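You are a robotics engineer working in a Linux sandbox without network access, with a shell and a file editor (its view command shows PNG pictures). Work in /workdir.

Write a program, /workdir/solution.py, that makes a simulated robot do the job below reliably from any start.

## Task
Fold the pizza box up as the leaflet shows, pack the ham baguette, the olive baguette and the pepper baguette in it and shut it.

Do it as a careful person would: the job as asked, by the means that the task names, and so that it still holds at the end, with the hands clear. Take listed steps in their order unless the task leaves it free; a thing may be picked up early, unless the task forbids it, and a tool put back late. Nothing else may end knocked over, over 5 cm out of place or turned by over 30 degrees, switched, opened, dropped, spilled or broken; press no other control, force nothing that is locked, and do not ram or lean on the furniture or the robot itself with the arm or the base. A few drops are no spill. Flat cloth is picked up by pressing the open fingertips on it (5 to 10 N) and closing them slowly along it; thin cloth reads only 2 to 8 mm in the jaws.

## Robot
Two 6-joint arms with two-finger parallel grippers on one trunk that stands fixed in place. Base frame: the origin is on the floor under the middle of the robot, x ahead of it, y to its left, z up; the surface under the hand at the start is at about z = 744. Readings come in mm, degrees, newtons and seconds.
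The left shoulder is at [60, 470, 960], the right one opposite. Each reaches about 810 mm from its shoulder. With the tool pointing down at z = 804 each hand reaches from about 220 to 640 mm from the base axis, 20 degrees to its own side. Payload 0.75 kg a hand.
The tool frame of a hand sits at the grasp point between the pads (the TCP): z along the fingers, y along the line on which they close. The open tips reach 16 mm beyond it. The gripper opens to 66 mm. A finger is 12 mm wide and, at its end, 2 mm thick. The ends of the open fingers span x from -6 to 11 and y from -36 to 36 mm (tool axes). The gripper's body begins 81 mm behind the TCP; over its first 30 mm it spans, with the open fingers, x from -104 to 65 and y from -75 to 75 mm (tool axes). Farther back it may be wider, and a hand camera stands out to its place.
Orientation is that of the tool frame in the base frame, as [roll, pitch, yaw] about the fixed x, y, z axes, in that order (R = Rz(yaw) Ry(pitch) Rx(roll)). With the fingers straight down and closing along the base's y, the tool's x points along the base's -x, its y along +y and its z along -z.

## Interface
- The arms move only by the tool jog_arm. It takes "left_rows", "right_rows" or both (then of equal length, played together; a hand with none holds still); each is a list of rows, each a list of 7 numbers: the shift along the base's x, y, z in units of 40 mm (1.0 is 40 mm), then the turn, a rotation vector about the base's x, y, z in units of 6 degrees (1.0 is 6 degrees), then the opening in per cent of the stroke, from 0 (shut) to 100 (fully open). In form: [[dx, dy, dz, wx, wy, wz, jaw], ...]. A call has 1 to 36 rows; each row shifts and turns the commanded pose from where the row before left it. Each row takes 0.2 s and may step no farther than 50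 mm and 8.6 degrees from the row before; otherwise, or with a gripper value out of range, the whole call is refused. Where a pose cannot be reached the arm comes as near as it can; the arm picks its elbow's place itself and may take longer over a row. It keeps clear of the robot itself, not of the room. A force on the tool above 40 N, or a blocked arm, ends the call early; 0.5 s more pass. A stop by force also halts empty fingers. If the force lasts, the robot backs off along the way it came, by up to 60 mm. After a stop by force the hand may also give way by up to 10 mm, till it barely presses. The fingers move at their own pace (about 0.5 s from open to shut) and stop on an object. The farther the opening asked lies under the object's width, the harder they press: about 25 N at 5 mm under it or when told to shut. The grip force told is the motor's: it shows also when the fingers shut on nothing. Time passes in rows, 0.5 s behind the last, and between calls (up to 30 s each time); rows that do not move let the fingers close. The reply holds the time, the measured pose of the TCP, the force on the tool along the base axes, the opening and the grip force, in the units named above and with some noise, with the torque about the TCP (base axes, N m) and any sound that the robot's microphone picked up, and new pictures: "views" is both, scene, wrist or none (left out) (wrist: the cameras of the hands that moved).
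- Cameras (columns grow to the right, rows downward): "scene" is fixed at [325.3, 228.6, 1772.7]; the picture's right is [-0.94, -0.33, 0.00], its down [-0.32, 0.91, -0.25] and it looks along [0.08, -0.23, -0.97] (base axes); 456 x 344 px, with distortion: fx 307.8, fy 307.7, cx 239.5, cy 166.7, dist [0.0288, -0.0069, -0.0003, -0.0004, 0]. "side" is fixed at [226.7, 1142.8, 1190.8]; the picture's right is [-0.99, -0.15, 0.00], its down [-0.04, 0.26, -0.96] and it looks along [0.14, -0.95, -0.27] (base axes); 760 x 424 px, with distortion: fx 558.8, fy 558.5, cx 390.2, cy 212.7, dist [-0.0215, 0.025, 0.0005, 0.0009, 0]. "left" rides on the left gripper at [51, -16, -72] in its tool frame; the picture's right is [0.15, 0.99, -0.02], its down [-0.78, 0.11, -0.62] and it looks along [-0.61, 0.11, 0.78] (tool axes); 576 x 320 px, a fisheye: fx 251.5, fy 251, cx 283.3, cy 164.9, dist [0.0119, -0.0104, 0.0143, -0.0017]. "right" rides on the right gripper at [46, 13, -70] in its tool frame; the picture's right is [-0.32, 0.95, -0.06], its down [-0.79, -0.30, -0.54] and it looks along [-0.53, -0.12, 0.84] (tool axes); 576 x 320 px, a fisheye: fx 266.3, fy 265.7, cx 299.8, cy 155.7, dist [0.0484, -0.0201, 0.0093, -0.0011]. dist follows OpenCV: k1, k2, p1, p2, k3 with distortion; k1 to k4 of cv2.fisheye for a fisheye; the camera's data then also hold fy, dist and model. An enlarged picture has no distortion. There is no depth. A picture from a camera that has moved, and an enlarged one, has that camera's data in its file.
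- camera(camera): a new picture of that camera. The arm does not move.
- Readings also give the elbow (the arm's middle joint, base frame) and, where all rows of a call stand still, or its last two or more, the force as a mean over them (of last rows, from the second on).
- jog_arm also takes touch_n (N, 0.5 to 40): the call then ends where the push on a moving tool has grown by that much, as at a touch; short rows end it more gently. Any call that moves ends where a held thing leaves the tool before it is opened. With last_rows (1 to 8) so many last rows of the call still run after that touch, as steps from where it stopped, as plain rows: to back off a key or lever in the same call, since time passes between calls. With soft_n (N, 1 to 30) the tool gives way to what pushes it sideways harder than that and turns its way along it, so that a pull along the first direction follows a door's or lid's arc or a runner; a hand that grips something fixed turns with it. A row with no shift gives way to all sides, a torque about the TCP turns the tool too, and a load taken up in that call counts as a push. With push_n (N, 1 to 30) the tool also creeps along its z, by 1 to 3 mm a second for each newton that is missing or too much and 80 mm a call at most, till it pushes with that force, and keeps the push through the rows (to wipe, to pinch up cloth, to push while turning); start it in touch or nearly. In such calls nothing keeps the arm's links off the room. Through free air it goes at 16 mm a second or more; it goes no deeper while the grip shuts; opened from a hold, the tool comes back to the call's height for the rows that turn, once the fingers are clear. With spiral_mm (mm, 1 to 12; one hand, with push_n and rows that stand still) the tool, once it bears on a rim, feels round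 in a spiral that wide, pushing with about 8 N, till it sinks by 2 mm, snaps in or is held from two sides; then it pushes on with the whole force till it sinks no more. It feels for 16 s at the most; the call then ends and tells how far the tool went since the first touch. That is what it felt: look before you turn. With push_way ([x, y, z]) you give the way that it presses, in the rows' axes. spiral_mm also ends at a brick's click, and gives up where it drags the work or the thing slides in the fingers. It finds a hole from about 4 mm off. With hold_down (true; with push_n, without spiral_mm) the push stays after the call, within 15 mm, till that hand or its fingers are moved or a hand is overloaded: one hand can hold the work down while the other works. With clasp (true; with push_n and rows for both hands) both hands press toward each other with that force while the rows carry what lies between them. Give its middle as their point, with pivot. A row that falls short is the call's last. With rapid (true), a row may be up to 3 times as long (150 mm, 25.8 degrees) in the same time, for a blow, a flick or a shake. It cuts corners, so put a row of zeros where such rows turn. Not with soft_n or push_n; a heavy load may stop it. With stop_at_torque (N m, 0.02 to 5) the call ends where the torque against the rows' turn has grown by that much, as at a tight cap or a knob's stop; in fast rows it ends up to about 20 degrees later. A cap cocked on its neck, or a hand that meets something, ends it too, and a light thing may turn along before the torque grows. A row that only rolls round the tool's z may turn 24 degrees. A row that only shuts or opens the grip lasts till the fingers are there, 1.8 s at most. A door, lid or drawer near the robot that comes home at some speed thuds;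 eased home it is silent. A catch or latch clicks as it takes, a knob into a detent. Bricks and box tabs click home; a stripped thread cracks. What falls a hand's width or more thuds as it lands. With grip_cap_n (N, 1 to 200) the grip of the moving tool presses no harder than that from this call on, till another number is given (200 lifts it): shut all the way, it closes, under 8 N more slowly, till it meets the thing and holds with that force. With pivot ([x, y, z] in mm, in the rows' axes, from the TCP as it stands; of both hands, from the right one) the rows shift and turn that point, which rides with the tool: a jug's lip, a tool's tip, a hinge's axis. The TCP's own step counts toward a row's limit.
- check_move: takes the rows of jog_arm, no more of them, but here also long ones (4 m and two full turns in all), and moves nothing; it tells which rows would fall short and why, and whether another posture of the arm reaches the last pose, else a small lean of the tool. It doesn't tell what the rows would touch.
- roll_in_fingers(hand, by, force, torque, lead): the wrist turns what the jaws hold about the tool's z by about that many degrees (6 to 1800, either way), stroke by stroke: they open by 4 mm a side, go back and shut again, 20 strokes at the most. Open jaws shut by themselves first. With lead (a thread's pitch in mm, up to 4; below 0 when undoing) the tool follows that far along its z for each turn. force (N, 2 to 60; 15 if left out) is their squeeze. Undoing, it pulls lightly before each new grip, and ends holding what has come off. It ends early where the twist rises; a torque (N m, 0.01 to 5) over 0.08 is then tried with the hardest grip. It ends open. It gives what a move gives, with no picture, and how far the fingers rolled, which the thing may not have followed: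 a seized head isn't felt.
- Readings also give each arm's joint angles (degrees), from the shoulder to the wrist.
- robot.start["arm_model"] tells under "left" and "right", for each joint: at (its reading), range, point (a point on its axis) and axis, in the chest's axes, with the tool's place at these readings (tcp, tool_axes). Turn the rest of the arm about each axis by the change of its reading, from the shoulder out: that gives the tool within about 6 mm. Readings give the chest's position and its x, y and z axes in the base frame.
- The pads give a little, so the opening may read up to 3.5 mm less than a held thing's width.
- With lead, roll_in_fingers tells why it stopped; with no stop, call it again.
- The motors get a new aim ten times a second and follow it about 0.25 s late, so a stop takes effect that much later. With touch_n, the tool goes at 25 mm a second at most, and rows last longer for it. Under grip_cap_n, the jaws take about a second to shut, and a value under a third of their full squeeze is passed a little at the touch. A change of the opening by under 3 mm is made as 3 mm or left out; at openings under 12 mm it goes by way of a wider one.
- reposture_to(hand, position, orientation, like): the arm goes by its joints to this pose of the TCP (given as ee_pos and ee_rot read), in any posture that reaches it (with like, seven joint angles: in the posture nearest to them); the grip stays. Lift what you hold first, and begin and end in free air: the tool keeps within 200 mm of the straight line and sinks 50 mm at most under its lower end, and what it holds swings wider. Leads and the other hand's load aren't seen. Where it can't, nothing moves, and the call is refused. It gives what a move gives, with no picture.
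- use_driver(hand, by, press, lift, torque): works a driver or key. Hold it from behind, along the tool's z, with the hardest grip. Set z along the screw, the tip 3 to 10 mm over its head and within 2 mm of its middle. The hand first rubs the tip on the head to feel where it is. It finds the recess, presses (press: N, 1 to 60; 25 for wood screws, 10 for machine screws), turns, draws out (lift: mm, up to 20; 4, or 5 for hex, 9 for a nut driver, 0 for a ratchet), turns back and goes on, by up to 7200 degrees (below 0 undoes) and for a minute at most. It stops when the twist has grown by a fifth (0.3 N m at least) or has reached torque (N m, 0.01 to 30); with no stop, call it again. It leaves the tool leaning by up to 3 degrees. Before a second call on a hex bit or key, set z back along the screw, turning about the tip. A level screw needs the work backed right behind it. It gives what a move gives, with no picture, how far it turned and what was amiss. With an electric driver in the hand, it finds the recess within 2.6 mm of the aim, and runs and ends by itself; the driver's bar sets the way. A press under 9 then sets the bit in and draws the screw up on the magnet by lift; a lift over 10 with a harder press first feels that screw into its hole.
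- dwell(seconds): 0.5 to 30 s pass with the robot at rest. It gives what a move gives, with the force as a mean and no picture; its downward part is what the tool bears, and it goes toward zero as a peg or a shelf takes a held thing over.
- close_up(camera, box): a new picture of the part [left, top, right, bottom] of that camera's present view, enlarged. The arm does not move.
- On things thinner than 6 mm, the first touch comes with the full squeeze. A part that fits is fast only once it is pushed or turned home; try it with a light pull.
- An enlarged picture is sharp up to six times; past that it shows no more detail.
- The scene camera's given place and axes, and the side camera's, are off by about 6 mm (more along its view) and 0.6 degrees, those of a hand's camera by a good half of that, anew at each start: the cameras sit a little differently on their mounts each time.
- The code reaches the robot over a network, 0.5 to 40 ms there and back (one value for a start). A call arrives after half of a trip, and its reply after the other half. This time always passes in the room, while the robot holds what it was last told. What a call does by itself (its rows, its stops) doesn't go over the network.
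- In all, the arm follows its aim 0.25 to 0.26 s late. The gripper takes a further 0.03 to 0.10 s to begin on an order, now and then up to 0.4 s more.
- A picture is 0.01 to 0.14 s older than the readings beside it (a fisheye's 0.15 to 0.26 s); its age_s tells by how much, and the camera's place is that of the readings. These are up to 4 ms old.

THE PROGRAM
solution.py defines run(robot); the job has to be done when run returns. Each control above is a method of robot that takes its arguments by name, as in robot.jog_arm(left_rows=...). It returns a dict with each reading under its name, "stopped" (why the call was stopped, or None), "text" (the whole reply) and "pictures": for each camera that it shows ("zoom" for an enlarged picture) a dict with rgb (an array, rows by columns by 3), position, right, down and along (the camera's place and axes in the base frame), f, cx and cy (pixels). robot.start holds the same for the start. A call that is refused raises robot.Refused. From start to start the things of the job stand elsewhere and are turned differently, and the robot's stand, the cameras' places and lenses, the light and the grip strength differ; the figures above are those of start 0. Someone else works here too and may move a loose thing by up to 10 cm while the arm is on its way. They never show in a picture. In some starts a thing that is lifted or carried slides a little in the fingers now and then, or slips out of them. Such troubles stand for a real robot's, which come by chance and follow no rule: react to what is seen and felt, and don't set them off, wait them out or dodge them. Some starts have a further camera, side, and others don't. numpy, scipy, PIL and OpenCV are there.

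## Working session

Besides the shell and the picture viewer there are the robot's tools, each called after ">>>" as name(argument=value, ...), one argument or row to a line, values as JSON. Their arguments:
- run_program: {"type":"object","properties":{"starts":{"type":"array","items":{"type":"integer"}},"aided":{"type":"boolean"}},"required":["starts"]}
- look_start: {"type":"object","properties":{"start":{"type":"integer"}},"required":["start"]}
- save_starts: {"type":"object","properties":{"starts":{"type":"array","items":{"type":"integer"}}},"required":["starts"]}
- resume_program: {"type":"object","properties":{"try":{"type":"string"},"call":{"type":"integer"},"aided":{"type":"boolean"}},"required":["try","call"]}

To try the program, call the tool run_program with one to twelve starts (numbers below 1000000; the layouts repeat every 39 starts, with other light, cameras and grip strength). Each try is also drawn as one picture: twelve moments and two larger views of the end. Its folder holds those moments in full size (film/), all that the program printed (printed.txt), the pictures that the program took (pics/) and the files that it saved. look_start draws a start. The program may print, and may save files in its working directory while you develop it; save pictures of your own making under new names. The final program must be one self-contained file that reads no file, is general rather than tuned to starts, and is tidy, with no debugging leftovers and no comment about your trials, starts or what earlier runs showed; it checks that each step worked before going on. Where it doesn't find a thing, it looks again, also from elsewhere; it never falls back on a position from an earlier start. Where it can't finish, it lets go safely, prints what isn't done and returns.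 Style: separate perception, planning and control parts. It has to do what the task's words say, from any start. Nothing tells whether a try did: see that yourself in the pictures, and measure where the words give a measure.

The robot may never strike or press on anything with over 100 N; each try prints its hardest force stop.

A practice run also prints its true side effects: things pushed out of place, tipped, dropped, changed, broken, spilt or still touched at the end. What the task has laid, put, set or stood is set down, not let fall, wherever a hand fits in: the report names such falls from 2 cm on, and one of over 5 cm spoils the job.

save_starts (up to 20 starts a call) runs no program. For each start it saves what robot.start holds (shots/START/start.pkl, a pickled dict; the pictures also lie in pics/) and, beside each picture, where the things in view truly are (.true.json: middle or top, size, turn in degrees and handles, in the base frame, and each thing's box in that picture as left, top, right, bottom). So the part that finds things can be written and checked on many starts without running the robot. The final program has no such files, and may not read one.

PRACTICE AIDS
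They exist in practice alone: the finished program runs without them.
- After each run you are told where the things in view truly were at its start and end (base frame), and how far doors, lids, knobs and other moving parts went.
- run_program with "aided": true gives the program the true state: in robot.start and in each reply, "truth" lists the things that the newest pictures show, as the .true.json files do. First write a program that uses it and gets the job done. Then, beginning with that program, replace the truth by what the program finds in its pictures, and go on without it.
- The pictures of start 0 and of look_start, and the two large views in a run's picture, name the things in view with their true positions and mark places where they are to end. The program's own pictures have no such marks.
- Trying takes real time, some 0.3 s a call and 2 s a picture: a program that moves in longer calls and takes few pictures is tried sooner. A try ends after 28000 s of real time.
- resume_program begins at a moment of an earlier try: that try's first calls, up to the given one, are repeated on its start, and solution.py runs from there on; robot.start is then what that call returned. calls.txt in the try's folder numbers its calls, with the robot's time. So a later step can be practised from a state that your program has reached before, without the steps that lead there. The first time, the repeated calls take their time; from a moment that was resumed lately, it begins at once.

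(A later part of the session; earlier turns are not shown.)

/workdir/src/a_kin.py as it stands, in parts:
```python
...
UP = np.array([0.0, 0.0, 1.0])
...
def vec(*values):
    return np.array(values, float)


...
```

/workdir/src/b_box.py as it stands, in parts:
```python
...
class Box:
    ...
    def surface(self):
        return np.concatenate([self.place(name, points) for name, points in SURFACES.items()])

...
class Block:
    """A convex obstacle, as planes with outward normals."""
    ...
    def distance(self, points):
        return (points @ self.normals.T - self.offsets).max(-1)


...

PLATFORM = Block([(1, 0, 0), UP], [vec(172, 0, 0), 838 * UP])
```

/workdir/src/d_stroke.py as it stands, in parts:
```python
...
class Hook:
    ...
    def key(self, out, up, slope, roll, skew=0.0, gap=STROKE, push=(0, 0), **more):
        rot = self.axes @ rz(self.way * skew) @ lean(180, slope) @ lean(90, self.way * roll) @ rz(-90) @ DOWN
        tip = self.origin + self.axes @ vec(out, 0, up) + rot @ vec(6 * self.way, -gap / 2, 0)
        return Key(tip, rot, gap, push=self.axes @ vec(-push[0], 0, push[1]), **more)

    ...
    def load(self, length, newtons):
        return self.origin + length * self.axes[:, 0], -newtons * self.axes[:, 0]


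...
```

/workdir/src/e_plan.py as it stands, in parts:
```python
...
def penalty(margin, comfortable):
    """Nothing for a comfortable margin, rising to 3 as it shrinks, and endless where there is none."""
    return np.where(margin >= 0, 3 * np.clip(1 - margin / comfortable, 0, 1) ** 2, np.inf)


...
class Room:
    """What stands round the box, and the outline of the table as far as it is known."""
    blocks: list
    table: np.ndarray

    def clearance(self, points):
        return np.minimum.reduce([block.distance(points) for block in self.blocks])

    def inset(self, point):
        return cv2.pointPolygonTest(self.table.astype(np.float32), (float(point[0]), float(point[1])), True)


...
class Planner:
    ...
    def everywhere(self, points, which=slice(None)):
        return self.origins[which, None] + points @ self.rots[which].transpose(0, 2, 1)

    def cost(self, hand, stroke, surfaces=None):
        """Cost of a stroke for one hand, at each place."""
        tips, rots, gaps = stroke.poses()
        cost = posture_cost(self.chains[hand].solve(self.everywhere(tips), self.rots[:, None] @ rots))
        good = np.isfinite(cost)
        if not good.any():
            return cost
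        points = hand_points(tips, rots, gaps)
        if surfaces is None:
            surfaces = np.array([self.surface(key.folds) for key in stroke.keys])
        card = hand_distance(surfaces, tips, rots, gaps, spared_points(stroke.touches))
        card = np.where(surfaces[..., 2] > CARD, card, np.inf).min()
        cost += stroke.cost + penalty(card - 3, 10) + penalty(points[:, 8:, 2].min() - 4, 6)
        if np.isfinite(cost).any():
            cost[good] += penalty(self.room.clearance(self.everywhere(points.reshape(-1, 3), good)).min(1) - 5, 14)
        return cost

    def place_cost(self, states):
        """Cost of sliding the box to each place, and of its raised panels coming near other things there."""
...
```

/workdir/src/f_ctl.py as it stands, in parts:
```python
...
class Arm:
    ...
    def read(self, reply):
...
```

```bash
cd /workdir && cat src/f_ctl.py src/g_job.py dev/dbg.py dev/e9.py; cat mk dry last py
```

```text
# ======================================================================================
# Control
# ======================================================================================


class Trouble(Exception):
    """A step cannot be carried out."""


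class Servo:
    """Makes up for the soft joints: their give under load, and their friction.

    It learns the offset between the robot's commanded pose and the one tracked here (6 numbers)
    and how much the friction of the shoulder and the elbow differs from the usual (2 numbers).
    """

    GIVE = vec(0.25, 0.2, 0.12, 0.4, 0.2, 2.0)
    FRICTION = vec(0.17, 0.48, 0.4, 0.2, 0.25, 0.2)
    LOAD_FRICTION = vec(0, 0.09, 0, 0, 0, 0)
    SCATTER = vec(0.16, 0.22, 0.3, 0.33, 0.26, 0.4)

    def __init__(self, chain):
        self.chain = chain
        self.mean = np.zeros(8)
        self.cov = np.diag(vec(3, 3, 7, 1.3, 1.3, 0.7, 0.08, 0.08) ** 2)

    def band(self, q):
        extra = vec(0, *self.mean[6:], 0, 0, 0)
        return self.FRICTION + self.LOAD_FRICTION * np.abs(self.chain.gravity(q)) + extra

    def command(self, q, sense, push):
        """The pose to command so that joints moving in `sense` rest at `q` and press with `push`."""
        torque = self.chain.gravity(q) - np.degrees(self.chain.jacobian(q)[:3].T @ push) / 1000
        tcp, rot = self.chain.pose(q - self.GIVE * torque + self.band(q) * sense)
        return tcp - self.mean[:3], rot @ turn(-self.mean[3:6])

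    def learn(self, wanted, reached, sense, travel):
        """Update from the end of a move through free air."""
        use = travel > self.band(reached) + 0.3
        if not use.any() or abs(reached[4]) < 12 or reached[2] < 25:
            return
        inverse = np.linalg.inv(self.chain.jacobian(reached))
        inverse[:, 3:] = inverse[:, 3:] @ self.chain.pose(reached)[1]
        h = np.c_[inverse, -np.diag(sense)[:, 1:3]][use]
        gain = self.cov @ h.T @ np.linalg.inv(h @ self.cov @ h.T + np.diag(self.SCATTER[use] ** 2))
        self.mean = self.mean + gain @ (reached - wanted)[use]
        self.cov = self.cov - gain @ h @ self.cov + np.diag(vec(0.1, 0.1, 0.15, 0.02, 0.02, 0.02, 0, 0) ** 2)

    def forget_offset(self):
        self.mean[:6] = 0
        self.cov = np.diag(vec(6, 6, 10, 1.5, 1.5, 1, 0.05, 0.05) ** 2)


class Arm:
    """One arm. Poses are true ones, of the point midway between the fingertips."""

    def __init__(self, name, start):
        self.name = name
        model = start["arm_model"][name]
        self.chain = Chain(vec(*start["chest position"]) + vec(*model["point"][1]))
        self.signs = np.where([1, 0, 0, 1, 0, 1], np.sign(model["axis"][0][2]), 1)
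        self.servo = Servo(self.chain)
        self.zero_error = np.zeros(6)
        self.read(start)
        self.gap = self.width
        self.restart()

    def read(self, reply):
        rot = Rotation.from_euler("xyz", reply[self.name + "_ee_rot"], degrees=True).as_matrix()
        self.read_pose = vec(*reply[self.name + "_ee_pos"]), rot
        coarse = vec(*reply[self.name + "_joint angles"])[[0, 1, 3, 4, 5, 6]] * self.signs
        fine = self.chain.joints(*self.read_pose)
        self.q_read = fine if np.abs(fine - coarse).max() < 3 else coarse
        self.width = reply[self.name + "_grip_width"]
        self.force = vec(*reply[self.name + "_contact_force"])

    def restart(self):
        """Take up the commanded pose afresh from where the arm rests."""
        self.sense, self.travel, self.push = np.zeros(6), np.zeros(6), np.zeros(3)
        self.q_aim = self.q_read.copy()
        self.sent = self.servo.command(self.q_read, self.sense, self.push)

    @property
    def q(self):
        return self.q_read + self.zero_error

    @property
    def pose(self):
        return self.chain.tip_pose(self.q)

    @property
    def aim(self):
        return Key(*self.chain.tip_pose(self.q_aim + self.zero_error), self.gap, push=self.push)

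    def line(self, keys):
        """Rows of (joints, gap, push) on straight lines through keys."""
        last, q, path = self.aim, self.q_aim + self.zero_error, []
        for key in keys:
            swing = turn_of(key.rot @ last.rot.T)
            n = int(max(np.linalg.norm(key.tip - last.tip) / key.step, np.linalg.norm(swing) / min(key.step, 6.5),
                        abs(key.gap - last.gap) / (3 * key.step)) + 0.8) or 1
            for t in np.arange(1, n + 1) / n:
                before, q = q, self.chain.solve(last.tip + t * (key.tip - last.tip), turn(t * swing) @ last.rot)
                jump = np.abs(q - before).max()
                if not jump < 50:
                    raise Trouble(f"the {self.name} hand cannot reach {np.round(key.tip)}")
                path += [(part, last.gap + t * (key.gap - last.gap), last.push + t * (key.push - last.push))
                         for part in np.linspace(before, q, int(jump / 12) + 2)[1:]]
            last = key
        return path

    def rows_to(self, q, gap, push):
        """The rows that take the joints to `q`, with sag and friction made up for."""
        q = q - self.zero_error
        change = q - self.q_aim
        sense = np.where(np.abs(change) > 0.01, np.sign(change), self.sense)
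        self.travel = np.where(sense == self.sense, self.travel, 0) + np.abs(change)
        tcp, rot = self.servo.command(q, sense, push)
        shift, swing = tcp - self.sent[0], turn_of(rot @ self.sent[1].T)
        self.sense, self.q_aim, self.sent, self.gap, self.push = sense, q, (tcp, rot), gap, push
        n = int(max(np.linalg.norm(shift) / 49, np.linalg.norm(swing) / 8.5)) + 1
        return [[*(shift / 40 / n).tolist(), *(swing / 6 / n).tolist(), self.jaw]] * n

    @property
    def jaw(self):
        return float(np.clip(100 * self.gap / STROKE, 0, 100))


class Rig:
    """The robot's two arms."""

    def __init__(self, robot):
        self.robot = robot
        self.arms = {name: Arm(name, robot.start) for name in HANDS}
        self.chains = {name: arm.chain for name, arm in self.arms.items()}

    def call(self, control, **arguments):
        reply = getattr(self.robot, control)(**arguments)
        if "left_ee_pos" in reply:
            for arm in self.arms.values():
                arm.read(reply)
        return reply

    def play(self, paths, free=False, **options):
        """Run paths ({arm: [(joints, gap, push), ...]}) together."""
        length = max(len(path) for path in paths.values())
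        rows = {arm: [] for arm in paths}
        for i in range(length):
            for arm, path in paths.items():
                rows[arm] += arm.rows_to(*path[min(i, len(path) - 1)])
            count = max(len(r) for r in rows.values())
            for arm in paths:
                rows[arm] += [[0.0] * 6 + [arm.jaw]] * (count - len(rows[arm]))
            if count > 32 or i == length - 1:
                reply = self.call("jog_arm", **{arm.name + "_rows": r for arm, r in rows.items()}, **options)
                if reply["stopped"] or "out of reach" in reply["text"]:
                    for arm in paths:
                        arm.servo.forget_offset()
                        arm.restart()
                    raise Trouble(f"a move was stopped: {reply['stopped'] or 'out of reach'}")
                rows = {arm: [] for arm in paths}
        for arm in paths:
            if free:
                arm.servo.learn(arm.q_aim, arm.q_read, arm.sense, arm.travel)
            arm.travel = np.zeros(6)

    def follow(self, arm, keys, holder=None, **options):
        """Go through keys; a holder braces against the level part of their push."""
        paths = {arm: arm.line(keys)}
        if holder:
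            q, down = holder.q_aim + holder.zero_error, holder.push[2]
            paths[holder] = [(q, holder.gap, vec(*-push[:2], down)) for _, _, push in paths[arm]]
        self.play(paths, **options)

    def travel(self, room, box, goals):
        """Take hands through the air to their goals: a key, or joint angles."""
        starts = {hand: (arm.q_aim + arm.zero_error, arm.gap) for hand, arm in self.arms.items()}
        goals = {hand: (self.chains[hand].solve(goal.tip, goal.rot), goal.gap) if isinstance(goal, Key)
                 else (goal, STROKE) for hand, goal in goals.items()}
        if not all(np.isfinite(q).all() for q, _ in goals.values()):
            raise Trouble("a hand cannot reach where it is needed")
        cost, routes = plan_routes(self.chains, room, box, starts, goals)
        if cost > 200:
            raise Trouble("there is no free way for the hands")
        self.play({self.arms[hand]: [(q, gap, np.zeros(3)) for q, gap in rows] for hand, rows in routes.items()},
                  free=True)

    def press(self, arm, key, newtons):
        """Set the hand down at a key, then bear straight down from where it rests."""
        self.follow(arm, [lifted(key, 8), replace(key, push=-6 * UP, step=4)])
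        arm.q_aim, arm.sense = arm.q_read.copy(), vec(0, 1, 0, 0, 0, 0)
        self.play({arm: [(arm.q, arm.gap, -newtons * UP)]})


# ======================================================================================
# The job
# ======================================================================================

HOLD = 22.0
TRIES = 0


class Job:
    def __init__(self, robot):
        self.rig = Rig(robot)
        self.box = self.room = None

    def let_go(self):
        pressing = [arm for arm in self.rig.arms.values() if arm.push.any()]
        if pressing:
            self.rig.play({arm: arm.line([lifted(arm.aim, 0), lifted(arm.aim, 45, step=15)]) for arm in pressing})

    def slide(self, goal):
        """Slide the box over the table, by a wall or, while it is flat, under two fingertips."""
        stages = [Box(self.box.origin + t * (goal.origin - self.box.origin),
                      self.box.yaw + t * (goal.yaw - self.box.yaw), self.box.folds) for t in np.linspace(0, 1, 4)]
        hand, hold = Planner(self.rig.chains, self.room, self.box, stages).for_sliding()
        arm, keys = self.rig.arms[hand], [in_base_frame(hold.keys, stage)[0] for stage in stages]
        self.let_go()
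        self.rig.travel(self.room, self.box, {h: lifted(keys[0], 45) if h == hand else parked(h) for h in HANDS})
        if self.box.standing():
            self.rig.follow(arm, [keys[0], *(replace(key, gap=0.0, step=10) for key in keys), keys[-1],
                                  lifted(keys[-1], 45)])
        else:
            self.rig.press(arm, keys[0], 16)
            pull = arm.push + 7 * unit(keys[-1].tip - keys[0].tip)
            self.rig.follow(arm, [lifted(key, arm.aim.tip[2] - key.tip[2], push=pull, step=6) for key in keys])
            self.let_go()
        self.box = goal
        self.look()

    def plan(self, choices):
        """The best plan among several sets of strokes; the box is first slid elsewhere if that helps much."""
        def best(places):
            plans = [Planner(self.rig.chains, self.room, self.box, places).with_holder(s) for s in choices]
            return min(plans, key=lambda plan: plan.cost)

        for good_enough in (3, 5, 8, np.inf):
            here = best(None)
            if here.cost <= good_enough:
                break
            elsewhere = best(places_within_sliding(self.box, self.room))
            if not elsewhere.cost < here.cost - 0.5:
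                break
            self.slide(elsewhere.box)
        if not np.isfinite(here.cost):
            raise Trouble("the hands find no room for the next fold")
        return here

    def perform(self, plan):
        worker, holder = self.rig.arms[plan.worker], self.rig.arms[plan.holder]
        hold, first = in_base_frame([plan.hold.keys[0], plan.stroke.keys[0]], self.box)
        self.let_go()
        self.rig.travel(self.room, self.box, {plan.holder: lifted(hold, 45), plan.worker: first})
        self.rig.press(holder, hold, HOLD)
        self.run_keys(worker, in_base_frame(plan.stroke.keys[1:], self.box), holder)

    def run_keys(self, worker, keys, holder):
        group, shift = [], np.zeros(3)
        for key in keys:
            group.append(replace(key, tip=key.tip + shift))
            if key.mark or key is keys[-1]:
                self.rig.follow(worker, group, holder)
                group = []
                self.note(key, worker)
            if key.mark == "touch":
                way = unit(key.push * vec(1, 1, np.hypot(*key.push[:2]) < 1))
                shift += way * (way @ (worker.pose[0] - key.tip - shift))
            if key.mark == "crease":
                self.rig.call("dwell", seconds=5)

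    def fold(self, make_strokes, panels, enough):
        """Fold each of the panels till it rests at `enough` or more."""
        for _ in range(len(panels) + TRIES):
            left = [panel for panel in panels if self.box.folds[panel] < enough]
            if not left:
                return
            self.perform(self.plan([make_strokes(self.box.at_origin(), panel) for panel in left]))
            self.look()
        if any(self.box.folds[panel] < enough for panel in panels):
            raise Trouble(f"the {left[0]} panel does not stay folded")
import pickle
np.set_printoptions(precision=1,suppress=True,linewidth=170)
LOG=[];EXTRA={};OUT=open('out.txt','w')
def say(*a): print(*a,file=OUT,flush=True)
_call=Rig.call
def _logged(self,control,**kw):
    r=_call(self,control,**kw); self.last=r
    for t in r.get('truth',[]):
        EXTRA[t['name']]=t
        if t['name'][10:] in NAMES: TF[NAMES[t['name'][10:]]]=t['now']
    LOG.append(dict({k:v for k,v in r.items() if k!='pictures'},name=control,kw=kw,TF=dict(TF),extra=dict(EXTRA),st={h:dict(q=a.q,q_read=a.q_read,q_aim=a.q_aim,sense=a.sense,travel=a.travel,sent=a.sent,gap=a.gap,mean=a.servo.mean.copy(),cov=a.servo.cov.copy(),zero=a.zero_error,push=a.push.copy(),pose=a.pose,aim=(a.aim.tip,a.aim.rot)) for h,a in self.arms.items()}))
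    ex=[l for l in r['text'].split('\n') if l and not l.startswith(('left_','right_','chest','time','truth')) and 'joints allow' not in l and l!='taken' and 'of its own' not in l or 'sound' in l or 'heard' in l]
    if ex: say('  #',len(LOG),ex)
    return r
Rig.call=_logged
def savelog(): pickle.dump(LOG,open('log.pkl','wb'))
def _proj(p,X):
    d=np.asarray(X,float)-p['position']; return np.array([p['f']*(d@p['right'])/(d@p['along'])+p['cx'],p['f']*(d@p['down'])/(d@p['along'])+p['cy']]),d@p['along']
SHORT={'right side':'Rs','left side':'Ls','right front ear':'Rfe','left front ear':'Lfe','right back ear':'Rbe','left back ear':'Lbe','front wall':'fw','wall top':'wt','inner wall':'iw','back wall':'bw','lid':'lid','left lid wing':'Lw','right lid wing':'Rw','lid flap':'flap'}
def tstate(r):
    t={x['name']:x for x in r.get('truth',[])}; b=t.get('pizza box',{})
    return (f"box {b['centre'][0]:.0f},{b['centre'][1]:.0f},{wrap(b['yaw']-180):.0f} "+(f"t{b['tilt']} " if b['tilt'] else '') if b else '')+' '.join(f"{s}={t['pizza box '+n]['now']:.3g}" for n,s in SHORT.items() if 'pizza box '+n in t and abs(t['pizza box '+n]['now'])>.5)
def keep(p,name):
    cv2.imwrite(f's_{len(LOG):03d}_{name}.png',p['rgb'][:,:,::-1]); pickle.dump({k:v for k,v in p.items() if k!='rgb'},open(f's_{len(LOG):03d}_{name}.pkl','wb'))
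def snap(rig,name,at,size=250,cam='side',arm=None):
    if not hasattr(rig,'_c'): rig._c=dict(rig.robot.start['pictures'])
    if cam in HANDS: r=rig.call('camera',camera=cam); keep(r['pictures'][cam],name)
    else:
        if cam not in rig._c: rig._c[cam]=rig.call('camera',camera=cam)['pictures'][cam]
        p=rig._c[cam]; u,z=_proj(p,at); H,W=p['rgb'].shape[:2]; w=min(W/2,size/2*p['f']/z); h=w*H/W
        u=np.clip(u,[w,h],[W-w,H-h])
        r=rig.call('close_up',camera=cam,box=[int(u[0]-w),int(u[1]-h),int(u[0]+w),int(u[1]+h)]); keep(r['pictures']['zoom'],name)
    say(len(LOG),name,tstate(r),*([] if arm is None else ['| err',arm.pose[0]-arm.aim.tip,'F',arm.force,'w',arm.width]))
NAMES={'right side':'near','left side':'far','right front ear':'near front ear','left front ear':'far front ear','right back ear':'near back ear','left back ear':'far back ear','front wall':'front','wall top':'rim','inner wall':'inner','back wall':'back','lid':'lid','left lid wing':'far wing','right lid wing':'near wing','lid flap':'flap'}
TF=dict.fromkeys(PANELS,0.)
def truebox(r):
    t={x['name']:x for x in r['truth']}; b=t['pizza box']; seen={m:t['pizza box '+n] for n,m in NAMES.items() if 'pizza box '+n in t}
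    TF.update({m:v['now'] for m,v in seen.items()})
    z=(sum(b['foot_top_z'])+b['centre'][2])/3-1.6
    def ok(m):
        p=PANELS[m][0]; return p=='base' or p in seen and ok(p)
    f=lambda x:np.concatenate([x[:2]-b['centre'][:2],[wrap(x[2]-b['yaw']+180)]]+[(Box([*x[:2],z],x[2],TF).place(m,PANELS[m][1])-v['pivot'])[:2] for m,v in seen.items() if ok(m)])
    x=least_squares(f,[*b['centre'][:2],wrap(b['yaw']-180)]).x; return Box([*x[:2],z],x[2],TF)
def tbox(rig):
    b=truebox(rig.last); return b.origin,b.yaw
def tell(rig,name,arm):
    say(len(LOG),name,tstate(rig.last),'| err',arm.pose[0]-arm.aim.tip,'w',arm.width,rig.last.get(arm.name+'_gripper_force'))
def ang(rig,s):
    t={x['name']:x for x in rig.last.get('truth',[])}
    for n,k in SHORT.items():
        if k==s and 'pizza box '+n in t: return t['pizza box '+n]['now']
    return np.nan
RESUME=None
_init=Rig.__init__
def _resumed(self,robot):
    self.last=robot.start
    if RESUME is None: return _init(self,robot)
    robot.start.setdefault('arm_model',RESUME['arm_model']); _init(self,robot); LOG.extend([None]*RESUME['n']); TF.update(RESUME['TF']); EXTRA.update(RESUME['extra']); self._c=RESUME['cams']
    for h,a in self.arms.items():
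        s=RESUME['st'][h]; a.q_aim,a.sense,a.sent,a.gap,a.servo.mean,a.servo.cov,a.zero_error=[s[k] for k in('q_aim','sense','sent','gap','mean','cov','zero')]; a.push=s.get('push',np.zeros(3))
Rig.__init__=_resumed

import time
def trueroom(t,box):
    z=box.origin[2]; bl=[PLATFORM]; pts=[box.surface()[:,:2]]
    for n in('leaflet','baking tray'):
        if n in t:
            c=vec(*t[n]['centre'][:2],z); sz=vec(*t[n]['size']); sz[2]=max(sz[2],28)
            bl.append(upright_block(c,t[n]['yaw'],sz,n=='leaflet')); pts.append([(c+rz(t[n]['yaw'])@(sz*vec(a,b,0)))[:2] for a in(-.5,.5) for b in(-.5,.5)])
    return Room(bl,cv2.convexHull(np.concatenate(pts).astype('f4'))[:,0])
_wh=Planner.with_holder
def _wh2(self,strokes,*a,**k):
    t=time.process_time(); p=_wh(self,strokes,*a,**k)
    say(f' plan {strokes[0].touches[0]} P={len(self.places)} {time.process_time()-t:.1f}s',*([None] if p.box is None else [f'{p.cost:.1f}',p.box.origin[:2].round(),round(p.box.yaw),p.worker,f'sc{p.stroke.cost:.1f}',p.stroke.keys[1].tip[:2].round(),'hold',p.hold.keys[0].tip[:2],p.hold.keys[0].rot[:2,2]])); return p
Planner.with_holder=_wh2
SNAP=set()
def _note(self,key,arm):
    tell(self.rig,(key.mark or 'end')+f" t{self.rig.last.get('time',0):.0f}",arm)
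    if key.mark in SNAP: snap(self.rig,key.mark,arm.pose[0],300)
Job.note=_note
def truelook(self):
    self.box=truebox(self.rig.last); EXTRA['box']=(self.box.origin,self.box.yaw)
def aided(robot):
    job=Job(robot); rig=job.rig; L,R=rig.arms.values(); Job.look=truelook
    EXTRA.update({t['name']:t for t in robot.start['truth']})
    EXTRA.setdefault('leaflet',{'centre': [703.0, -77.0, 864.0], 'size': [420.0, 193.0, 265.0], 'yaw': -78.0})
    job.look(); EXTRA.setdefault('box0',EXTRA['box']); job.room=trueroom(EXTRA,Box(*EXTRA['box0']))
    if RESUME is None:
        R.zero_error=vec(1.97,.5,-.3,-5.24,-.8,4.6); L.zero_error=vec(-1.33,.25,-.5,4.6,.73,-.8)
        for p,pl in zip(([380,-200,900],[300,-330,850],[450,-300,900]),([380,200,900],[300,130,850],[450,150,900])):
            rig.play({R:R.line([Key(vec(*p),rz(40)@DOWN,66,step=35)]),L:L.line([Key(vec(*pl),lean(-55,10)@rz(-35)@DOWN,66,step=35)])},free=True)
    return job
def run(robot):
    try:
        job=aided(robot); SNAP.update(('squeeze',))
        job.fold(side_strokes,('near','far'),65)
        job.fold(ear_strokes,('near front ear','far front ear'),55)
        try: job.fold(front_strokes,('inner',),80)
        finally: snap(job.rig,'front',job.box.at(0,60,30),330)
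        job.fold(ear_strokes,('near back ear','far back ear'),55)
    finally: savelog()
#!/bin/bash
cd /workdir; cat src/[a-y]_*.py dev/dbg.py > solution.py
[ -n "$RES" ] && python3 dev/res.py $RES >> solution.py
cat "$@" >> solution.py; python3 -m py_compile solution.py
./py dev/dry.py ${S:-12} 2>&1 | tail -${T:-8} | grep -v "^ *[~^]*$"
#!/bin/bash
cd /workdir; D=$(ls -d runs/* | sort -V | tail -1); echo $D; cat $D/out.txt | tr -s ' ' | sed 's/\.0\([], ]\)/\1/g'; tail -5 $D/printed.txt; ls $D/s_*png >/dev/null 2>&1 && ./py mont.py /tmp/m.png ${1:-4} ${2:-480} $(ls $D/s_*${3}*.png | sort -V)
#!/bin/bash
rm -f /tmp/m.png
PYTHONPATH=/workdir:/workdir/dev:$PYTHONPATH exec python3 "$@"
```

```bash
cd /workdir && cat dev/dry.py dev/u.py dev/fit0.py dev/top.py dev/res.py; python3 -c "
import json
t=json.load(open('shots/12/pics/000_scene.true.json'))
for x in (t if isinstance(t,list) else t.get('things',t)): print(x)
" | cut -c1-330
```

```text
# kinematic dry run of solution.py: catches reach errors and typos
import sys,os,pickle,numpy as np
from dev.u import start,truth
n=int(sys.argv[1]) if len(sys.argv)>1 else 12
os.makedirs(f'/tmp/dry/{n}',exist_ok=True); src=open('/workdir/solution.py').read(); os.chdir(f'/tmp/dry/{n}')
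exec(compile(src,'/workdir/solution.py','exec'))
T=[0]
class Fake:
    def __init__(s):
        s.start=start(n); t=truth(n)
        if os.path.exists('/workdir/dev/rooms.pkl'):
            for k,v in pickle.load(open('/workdir/dev/rooms.pkl','rb'))[n].items(): t.setdefault(k,v)
        s.start['truth']=list(t.values()) if RESUME is None else []
    def __getattr__(s,k):
        def f(**kw):
            T[0]+=kw.get('seconds',0)+(k=='jog_arm')*(.5+.2*len(kw.get('left_rows',kw.get('right_rows',[]))))
            return dict(text='',time=T[0],stopped=None,pictures=dict(s.start['pictures'],zoom=s.start['pictures']['scene']))
        return f
_play=Rig.play
def play(self,paths,**kw):
    kw.pop('free',None); _play(self,paths,**kw)
    for a in paths: a.q_read=a.q_aim.copy(); a.width=a.gap
Rig.play=play
MAX={}
_rk=Job.run_keys
def rk(self,w,keys,*a):
    _rk(self,w,keys,*a)
    for k in keys:
        for p,v in k.folds.items(): MAX[p]=max(MAX.get(p,0),v)
    self.box=self.box.folded({p:90 if p in('front','rim','inner') else .57*v for p,v in MAX.items()})
    if 'inner' in MAX: self.box=self.box.folded({p:89 for p in('far','near','far front ear','near front ear')})
Job.run_keys=rk; Job.note=lambda *a:None
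_tl=truelook
def truelook(self):
    if self.box is None:
        if RESUME is None: _tl(self)
        else: self.box=Box(*EXTRA['box'],TF)
def snap(*a,**k): pass
try: run(Fake()); print('dry ok',len(LOG),'calls',round(T[0]),'s')
finally: print(open('out.txt').read(),end='')
import pickle,json,numpy as np,cv2,os,sys
sys.path.insert(0,'/workdir')
from mont import mont
np.set_printoptions(precision=2,suppress=True,linewidth=170)
def start(i): return pickle.load(open(f'/workdir/shots/{i}/start.pkl','rb'))
def truth(i):
    names={}
    for c in ('scene','side','left','right'):
        f=f'/workdir/shots/{i}/pics/000_{c}.true.json'
        if os.path.exists(f):
            for t in json.load(open(f))['things']: names[t['name']]=t
    return names
def boxpose(names):
    mid=np.array([np.array(names[n][k]) for n in names for k in('centre','pivot') if k in names[n] and 'pizza' in n and 'left' not in n and 'right' not in n])[:,:2]
    u,sv,vt=np.linalg.svd(mid-mid.mean(0)); ey=vt[0]*np.sign(vt[0][1])
    b=names['pizza box']
    z=(sum(b['foot_top_z'])+b['centre'][2])/3
    return np.array([*b['centre'][:2],z]),np.arctan2(-ey[0],ey[1])
def loadpic(f):
    p=json.load(open(f.replace('.png','.json')))
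    for k in('position','right','down','along','dist'):
        if k in p:p[k]=np.array(p[k],float)
    p['rgb']=cv2.imread(f)[:,:,::-1].copy(); return p
def proj(p,X):
    d=np.asarray(X,float)-p['position']; x=d@p['right'];y=d@p['down'];z=d@p['along']
    m=p.get('model')
    if m=='fisheye':
        r=np.hypot(x,y)+1e-9; t=np.arctan2(r,z);k=p['dist']; td=t*(1+k[0]*t**2+k[1]*t**4+k[2]*t**6+k[3]*t**8); a=x/r*td;b=y/r*td
    else:
        a=x/z;b=y/z
        if m=='radial':
            k=p['dist'];r2=a*a+b*b;s=1+k[0]*r2+k[1]*r2**2+k[4]*r2**3
            a,b=a*s+2*k[2]*a*b+k[3]*(r2+2*a*a),b*s+k[2]*(r2+2*b*b)+2*k[3]*a*b
    return np.stack([p['f']*a+p['cx'],p.get('fy',p['f'])*b+p['cy']],-1)
def rect(p,o,eu,ev,w,h):
    u,v=np.meshgrid(np.arange(w),np.arange(h)); X=np.array(o,float)+u[...,None]*np.array(eu,float)+v[...,None]*np.array(ev,float)
    m=proj(p,X).astype('f4'); return cv2.remap(p['rgb'],m[...,0],m[...,1],cv2.INTER_CUBIC)[:,:,::-1].copy()
from dev.u import *
from dev.lib0 import *
from scipy.optimize import least_squares
from scipy.ndimage import map_coordinates
import glob
exec(open('/workdir/dev/kin0.py').read())
np.set_printoptions(precision=2)
HALF=[[(0,196.4),(33,196.4)],[(36,199.2),(66,199.2)],[(69,196.4),(86,196.4),(88.5,156)],[(96,152.3),(128,152.3),(137.9,132.5),(137.9,95)],[(139.5,92),(139.5,-92)],[(137.9,-95),(137.9,-129),(128,-147.5),(100,-147.5)],[(102.5,-156.5),(112,-166.5),(120.5,-180),(127.2,-194),(127.2,-304.3),(89,-318)],[(81,-329),(70.7,-365.3),(0,-365.3)]]
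def outline(step=4):
    P=[];N=[]
    for c in HALF:
        for a,b in zip(c,c[1:]):
            a,b=np.array(a),np.array(b); L=np.linalg.norm(b-a); n=max(1,int(L/step)); t=(b-a)/L
            for i in range(n):
                for s in(1,-1):
                    p=a+(b-a)*(i+.5)/n; P.append([s*p[0],p[1],0]); N.append([-s*t[1],t[0],0])
    return np.array(P),np.array(N)
OP,ON=outline()
def samp(im,uv): return map_coordinates(im,[uv[...,1],uv[...,0]],order=1,cval=np.nan)
def moved(p,x,piv):
    R=Rot.from_rotvec(np.radians(x[3:])).as_matrix(); q=dict(p)
    q['position']=piv+R@(p['position']-piv)+x[:3]
    for k in('right','down','along'): q[k]=R@p[k]
    return q
def match(p,P,N,rng,H=1.6):
    im=cv2.GaussianBlur(p['rgb'].astype('f4'),(0,0),0.7); ch=(im[...,0]-im[...,2])/(im[...,0]+im[...,2]+10); lum=im.max(2)
    vis=((p['position']-P)*N).sum(1)>0
    X=P+np.outer(np.where(vis,-H,H),[0,0,1]); T=np.cross(N,[0,0,1])
    u=proj(p,X); t=proj(p,X+T)-u; n=np.c_[t[:,1],-t[:,0]]; n/=np.linalg.norm(n,axis=1)[:,None]; n*=np.sign(((proj(p,X+N)-u)*n).sum(1))[:,None]
    s=np.arange(-rng-3,rng+3.01,.5); uv=u[:,None]+s[None,:,None]*n[:,None]
    c=samp(ch,uv); l=samp(lum,uv)
    g=(c[:,4:-8]-c[:,8:-4]); ok=(c[:,:-12]>.15)&(c[:,12:]<.1)&(l[:,12:]>70)&(l[:,:-12]>60)
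    g=np.nan_to_num(g); sc=np.where(ok,g,0)*(1-.3*(s[6:-6]/rng)**2); k=np.clip(sc.argmax(1),1,g.shape[1]-2); i=np.arange(len(k)); good=sc[i,k]>.05
    a,b,cc=g[i,k-1],g[i,k],g[i,k+1]; d=s[6:-6][k]+np.clip(.25*(a-cc)/np.minimum(a-2*b+cc,-1e-6),-.5,.5)
    return X[good],(u+d[:,None]*n)[good],n[good]
def pnp(p,o,a,piv,x0=np.zeros(6)):
    P=OP@rz(np.degrees(a)).T+o;N=ON@rz(np.degrees(a)).T; x=x0.copy()
    for rng in(30,20,12,6,3,3):
        X,u,n=match(moved(p,x,piv),P,N,rng)
        f=lambda x:np.r_[((proj(moved(p,x,piv),X)-u)*n).sum(1),(x-x0)*[.1,.1,.1,.2,.2,.2]*rng/6]
        r=least_squares(f,x,loss='cauchy',f_scale=rng/5); x=r.x
    sd=np.sqrt(np.diag(np.linalg.inv(r.jac.T@r.jac+1e-9*np.eye(6))))
    return x,sd,np.median(np.abs(r.fun)),(X,u,n)
from dev.u import *
ims=[]
for i in range(39):
    s=start(i); t=truth(i); o,a=boxpose(t); p=s['pictures']['scene']; k=5
    im=rect(p,[900,650,o[2]],[0,-k,0],[-k,0,0],280,170); im=np.clip(im*(170/np.percentile(im,90)),0,255).astype('u1')
    P=lambda x,y:(int((650-y)/k),int((900-x)/k))
    for x in(200,300,400,500): cv2.line(im,P(x,650),P(x,620),(0,0,255)); cv2.line(im,P(x,10),P(x,-10),(0,0,255))
    if 'leaflet' in t:
        l=t['leaflet']; c=np.array(l['centre'][:2]); y=np.radians(l['yaw']); R=np.array([[np.cos(y),-np.sin(y)],[np.sin(y),np.cos(y)]])
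        cv2.polylines(im,[np.array([P(*(c+R@(np.array(l['size'][:2])*q/2))) for q in((1,1),(1,-1),(-1,-1),(-1,1))])],True,(255,0,0))
    cv2.putText(im,str(i),(4,16),0,.55,(0,255,255),2); ims.append(im)
mont(ims,'/tmp/m.png',7,280)
# emits the state of run RUN after call N as source, for resume_program
import sys,pickle,glob,base64,zlib
run,n=sys.argv[1].split(':'); d=glob.glob(f'/workdir/runs/{run}*')[0]; L=pickle.load(open(d+'/log.pkl','rb')); e=L[int(n)-1]
s=pickle.load(open(f"/workdir/shots/{int(d.split('start')[1].split('_')[0])%39}/start.pkl",'rb'))
print("RESUME=pickle.loads(__import__('zlib').decompress(__import__('base64').b64decode(%r)))"%base64.b64encode(zlib.compress(pickle.dumps(dict(n=int(n),st=e['st'],extra=e.get('extra'),TF=e.get('TF',{}),arm_model=s['arm_model'],cams={k:dict(v,rgb=v['rgb']*0) for k,v in s['pictures'].items() if k in('scene','side')})))))
{'name': 'pizza box', 'centre': [404.0, -52.0, 733.0], 'size': [183.0, 193.0, 3.0], 'yaw': -177.0, 'tilt': 0, 'foot_top_z': [731.0, 734.0], 'box': [227, 148, 306, 243]}
{'name': 'ham baguette', 'centre': [377.0, 336.0, 745.0], 'size': [117.0, 41.0, 19.0], 'yaw': 61.0, 'tilt': 0, 'foot_top_z': [735.0, 754.0], 'box': [117, 100, 143, 139]}
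{'name': 'pizza box inside', 'top': [404.0, -53.0, 734.0], 'size': [156.0, 156.0], 'yaw': -177.0}
{'name': 'olive baguette', 'centre': [536.0, 302.0, 745.0], 'size': [117.0, 41.0, 19.0], 'yaw': -81.0, 'tilt': 0, 'foot_top_z': [735.0, 754.0], 'box': [157, 72, 196, 96]}
{'name': 'pepper baguette', 'centre': [449.0, 300.0, 745.0], 'size': [117.0, 41.0, 19.0], 'yaw': -126.0, 'tilt': 0, 'foot_top_z': [735.0, 754.0], 'box': [147, 88, 168, 128]}
{'name': 'pizza box right side', 'centre': [289.0, -58.0, 733.0], 'moves': 'turns', 'axis': [-0.06, 1.0, 0.0], 'pivot': [313.0, -57.0, 733.0], 'now': 0.0, 'shut_open': [90.0, 0.0], 'box': [194, 206, 213, 230]}
{'name': 'pizza box right front ear', 'centre': [281.0, 64.0, 733.0], 'handles': [[284.0, 87.0, 733.0]], 'moves': 'turns', 'axis': [1.0, 0.06, 0.0], 'pivot': [282.0, 35.0, 733.0], 'now': -0.0, 'shut_open': [90.0, 0.0], 'box': [177, 195, 204, 220]}
{'name': 'pizza box right back ear', 'centre': [296.0, -178.0, 733.0], 'handles': [[301.0, -199.0, 733.0]], 'moves': 'turns', 'axis': [-1.0, -0.06, 0.0], 'pivot': [294.0, -152.0, 733.0], 'now': 0.0, 'shut_open': [90.0, 0.0], 'box': [277, 253, 287, 265]}
{'name': 'baking tray', 'centre': [466.0, 314.0, 737.0], 'size': [160.0, 275.0, 11.0], 'yaw': 85.0, 'tilt': 0, 'foot_top_z': [731.0, 742.0], 'box': [102, 52, 211, 153]}
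{'name': 'pizza box front wall', 'centre': [397.0, 69.0, 733.0], 'moves': 'turns', 'axis': [1.0, 0.06, 0.0], 'pivot': [398.0, 45.0, 733.0], 'now': -0.0, 'shut_open': [90.0, 0.0], 'box': [186, 138, 241, 205]}
{'name': 'pizza box back wall', 'centre': [411.0, -172.0, 733.0], 'moves': 'turns', 'axis': [-1.0, -0.06, 0.0], 'pivot': [410.0, -148.0, 733.0], 'now': -0.0, 'shut_open': [90.0, 0.0], 'box': [272, 186, 322, 258]}
{'name': 'pizza box wall top', 'centre': [395.0, 96.0, 733.0], 'moves': 'turns', 'axis': [1.0, 0.06, 0.0], 'pivot': [395.0, 93.0, 733.0], 'now': -0.0, 'shut_open': [90.0, 0.0], 'box': [186, 139, 225, 194]}
{'name': 'pizza box inner wall', 'centre': [394.0, 123.0, 733.0], 'handles': [[393.0, 139.0, 733.0]], 'moves': 'turns', 'axis': [1.0, 0.06, 0.0], 'pivot': [395.0, 100.0, 733.0], 'now': 0.0, 'shut_open': [90.0, 0.0], 'box': [172, 131, 223, 193]}
{'name': 'pizza box left side', 'centre': [519.0, -45.0, 733.0], 'moves': 'turns', 'axis': [0.06, -1.0, 0.0], 'pivot': [495.0, -46.0, 733.0], 'now': 0.0, 'shut_open': [90.0, 0.0], 'box': [242, 134, 314, 185]}
{'name': 'pizza box right lid wing', 'centre': [313.0, -297.0, 733.0], 'handles': [[300.0, -309.0, 733.0]], 'moves': 'turns', 'axis': [-0.06, 1.0, 0.0], 'pivot': [331.0, -293.0, 733.0], 'now': 0.0, 'shut_open': [90.0, 0.0], 'box': [288, 257, 353, 308]}
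{'name': 'pizza box left front ear', 'centre': [512.0, 78.0, 733.0], 'handles': [[501.0, 100.0, 733.0]], 'moves': 'turns', 'axis': [1.0, 0.06, 0.0], 'pivot': [514.0, 48.0, 733.0], 'now': -0.0, 'shut_open': [90.0, 0.0], 'box': [224, 127, 251, 147]}
```

View /workdir/shots/12/pics/000_scene.png

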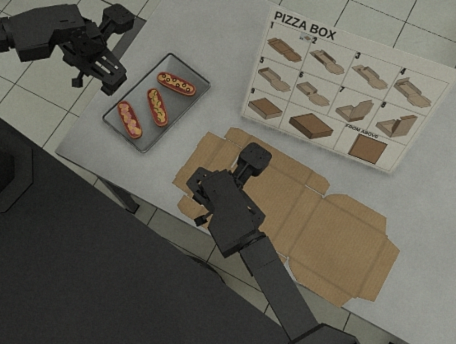

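```bash
cd /workdir && python3 - <<'E'
import re
p='src/e_plan.py'; s=open(p).read()
s=s.replace('''    table: np.ndarray

    def clearance(self, points):
        return np.minimum.reduce([block.distance(points) for block in self.blocks])

    def inset(self, point):
        return cv2.pointPolygonTest(self.table.astype(np.float32), (float(point[0]), float(point[1])), True)
''','''    table: Block

    def clearance(self, points):
        return np.minimum.reduce([block.distance(points) for block in self.blocks])

    def inset(self, points):
        return -self.table.distance(points)
''')
s=s.replace('''            cost[good] += penalty(self.room.clearance(self.everywhere(points.reshape(-1, 3), good)).min(1) - 5, 14)
''','''            cost[good] += penalty(self.room.clearance(self.everywhere(points.reshape(-1, 3), good)).min(1) - 5, 14)
            on_table = points[[key.mark == "touch" for key in stroke.keys], :4].reshape(-1, 3)
            cost[good] += penalty(self.room.inset(self.everywhere(on_table, good)).min(1, initial=99) - 2, 10)
''')
open(p,'w').write(s)
p='src/b_box.py'; s=open(p).read()
s=s.replace('''PLATFORM =''','''def hull_block(points):
    """The upright prism round points."""
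    corners = points[cv2.convexHull(points[:, :2].astype(np.float32), returnPoints=False)[:, 0]]
    return Block(np.cross(np.roll(corners, -1, 0) - corners, UP), corners)


PLATFORM =''')
open(p,'w').write(s)
p='dev/dbg.py'; s=open(p).read()
s=s.replace("pts=[box.surface()[:,:2]]","pts=[box.surface()]").replace("(sz*vec(a,b,0)))[:2] for","(sz*vec(a,b,0))) for").replace("cv2.convexHull(np.concatenate(pts).astype('f4'))[:,0])","hull_block(np.concatenate(pts)))")
open(p,'w').write(s)
E
./mk dev/e9.py && time T=30 ./dry
```

```text
dry ok 80 calls 192 s
 plan near P=1 0.1s None
 plan far P=1 0.0s None
 plan near P=61 1.8s 1.4 [428. -77.] 3 left sc0.0 [-116.   36.] hold [50. 33.] [-0.   0.7]
 plan far P=61 2.3s 1.9 [332. -77.] 3 right sc0.0 [116. -71.] hold [-50. -66.] [ 0.1 -0.5]
 plan near P=1 0.6s 0.2 [428. -77.] 3 left sc0.0 [-116.   36.] hold [50. 33.] [0.  0.7]
 plan far P=1 0.0s None
 plan far P=1 0.0s None
 plan far P=316 4.6s 3.3 [392. -52.] -15 right sc0.2 [116. -71.] hold [-25. -66.] [ 0.5 -0.1]
 plan far P=1 0.4s 1.6 [392. -52.] -15 right sc0.2 [116. -71.] hold [-25. -33.] [ 0.  -0.5]
 plan near front ear P=1 1.1s 0.1 [392. -52.] -15 left sc0.1 [-126.  124.] hold [-25.  33.] [-0.2  0.6]
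 plan far front ear P=1 0.5s 0.5 [392. -52.] -15 left sc0.4 [130. 123.] hold [-25.   0.] [-0.2  0.6]
 plan far front ear P=1 0.5s 0.5 [392. -52.] -15 left sc0.4 [130. 123.] hold [-25.   0.] [-0.2  0.6]
 plan front P=1 0.5s 0.0 [392. -52.] -15 left sc0.0 [-14. 174.] hold [-25. -66.] [-0.2  0.6]
 plan near back ear P=1 0.6s 0.3 [392. -52.] -15 right sc0.1 [-122. -124.] hold [ 0. 33.] [ 0.  -0.3]
 plan far back ear P=1 0.4s 0.2 [392. -52.] -15 right sc0.1 [ 119. -124.] hold [0. 0.] [ 0.  -0.5]
 plan near back ear P=1 0.6s 0.3 [392. -52.] -15 right sc0.1 [-122. -124.] hold [ 0. 33.] [ 0.  -0.3]
real	0m16.515s
user	0m16.003s
sys	0m0.625s
```

>>> run_program(
  starts=[12],
  aided=true,
)

```text
start 12: the program crashed; ended at 189 s after 69 calls; force stops 0; side effects: order box is still touched; picture: runs/029_start12/film.png
truly, at the start (base frame, mm): pizza box middle [404.0, -52.0, 733.0], turned -177.0 degrees; ham baguette middle [377.0, 336.0, 745.0], turned 61.0 degrees; pizza box inside top [404.0, -53.0, 734.0], turned -177.0 degrees; olive baguette middle [536.0, 302.0, 745.0], turned -81.0 degrees; pepper baguette middle [449.0, 300.0, 745.0], turned -126.0 degrees; pizza box right side middle [289.0, -58.0, 733.0], turned to 0.0 degrees (shut 90.0, open 0.0); pizza box right front ear middle [281.0, 64.0, 733.0], turned to -0.0 degrees (shut 90.0, open 0.0); pizza box right back ear middle [296.0, -178.0, 733.0], turned to 0.0 degrees (shut 90.0, open 0.0); baking tray middle [466.0, 314.0, 737.0], turned 85.0 degrees; pizza box front wall middle [397.0, 69.0, 733.0], turned to -0.0 degrees (shut 90.0, open 0.0); pizza box back wall middle [411.0, -172.0, 733.0], turned to -0.0 degrees (shut 90.0, open 0.0); pizza box wall top middle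 [395.0, 96.0, 733.0], turned to -0.0 degrees (shut 90.0, open 0.0); pizza box inner wall middle [394.0, 123.0, 733.0], turned to 0.0 degrees (shut 90.0, open 0.0); pizza box left side middle [519.0, -45.0, 733.0], turned to 0.0 degrees (shut 90.0, open 0.0); pizza box right lid wing middle [313.0, -297.0, 733.0], turned to 0.0 degrees (shut 90.0, open 0.0); pizza box left front ear middle [512.0, 78.0, 733.0], turned to -0.0 degrees (shut 90.0, open 0.0)
truly, at the end (base frame, mm): pizza box middle [405.0, -49.0, 733.0], turned 164.0 degrees; ham baguette middle [377.0, 336.0, 745.0], turned 61.0 degrees; pizza box inside top [405.0, -51.0, 734.0], turned 164.0 degrees; olive baguette middle [536.0, 302.0, 745.0], turned -81.0 degrees; pepper baguette middle [449.0, 300.0, 745.0], turned -126.0 degrees; pizza box inner wall middle [437.0, 60.0, 800.0], turned to 1.5 degrees (shut 90.0, open 0.0); pizza box back wall middle [372.0, -166.0, 733.0], turned to 0.0 degrees (shut 90.0, open 0.0); pizza box wall top middle [440.0, 69.0, 775.0], turned to 56.7 degrees (shut 90.0, open 0.0); pizza box right front ear middle [367.0, 64.0, 762.0], turned to 80.1 degrees (shut 90.0, open 0.0); pizza box front wall middle [436.0, 57.0, 752.0], turned to 53.7 degrees (shut 90.0, open 0.0); pizza box right back ear middle [279.0, -138.0, 756.0], turned to -1.2 degrees (shut 90.0, open 0.0); pizza box right side middle [313.0, -23.0, 756.0], turned to 78.6 degrees (shut 90.0, open 0.0); pizza box left front ear middle [500.0, 24.0, 764.0], turned to 82.1 degrees (shut 90.0, open 0.0); pizza box left back ear middle [466.0, -192.0, 756.0], turned to 0.4 degrees (shut 90.0, open 0.0); pizza box left side middle [500.0, -77.0, 756.0], turned to 74.1 degrees (shut 90.0, open 0.0);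 pizza box lid middle [340.0, -276.0, 733.0], turned to -0.0 degrees (shut 90.0, open 0.0)
truly, parts that move: pizza box right side turns from 90 (shut) to 0 (open) degrees: 0 at the start, 0 to 135.5 on the way, 78.6 at the end; pizza box right front ear turns from 90 (shut) to 0 (open) degrees: -0 at the start, -2.2 to 138 on the way, 80.1 at the end; pizza box right back ear turns from 90 (shut) to 0 (open) degrees: 0 at the start, -2.2 to 0 on the way, -1.2 at the end; pizza box front wall turns from 90 (shut) to 0 (open) degrees: -0 at the start, -0 to 100.1 on the way, 53.7 at the end; pizza box back wall turns from 90 (shut) to 0 (open) degrees: -0 at the start, -0 to -0 on the way, 0 at the end; pizza box wall top turns from 90 (shut) to 0 (open) degrees: -0 at the start, -0 to 97.9 on the way, 56.7 at the end; pizza box inner wall turns from 90 (shut) to 0 (open) degrees: 0 at the start, 0 to 12.9 on the way, 1.5 at the end; pizza box left side turns from 90 (shut) to 0 (open) degrees: 0 at the start, 0 to 128.1 on the way, 74.1 at the end
Traceback (most recent call last):
  File "solution.py", line 1108, in run
    try: job.fold(front_strokes,('inner',),80)
         ~~~~~~~~^^^^^^^^^^^^^^^^^^^^^^^^^^^^^
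  File "solution.py", line 1010, in fold
    raise Trouble(f"the {left[0]} panel does not stay folded")
<run_path>.Trouble: the inner panel does not stay folded
```

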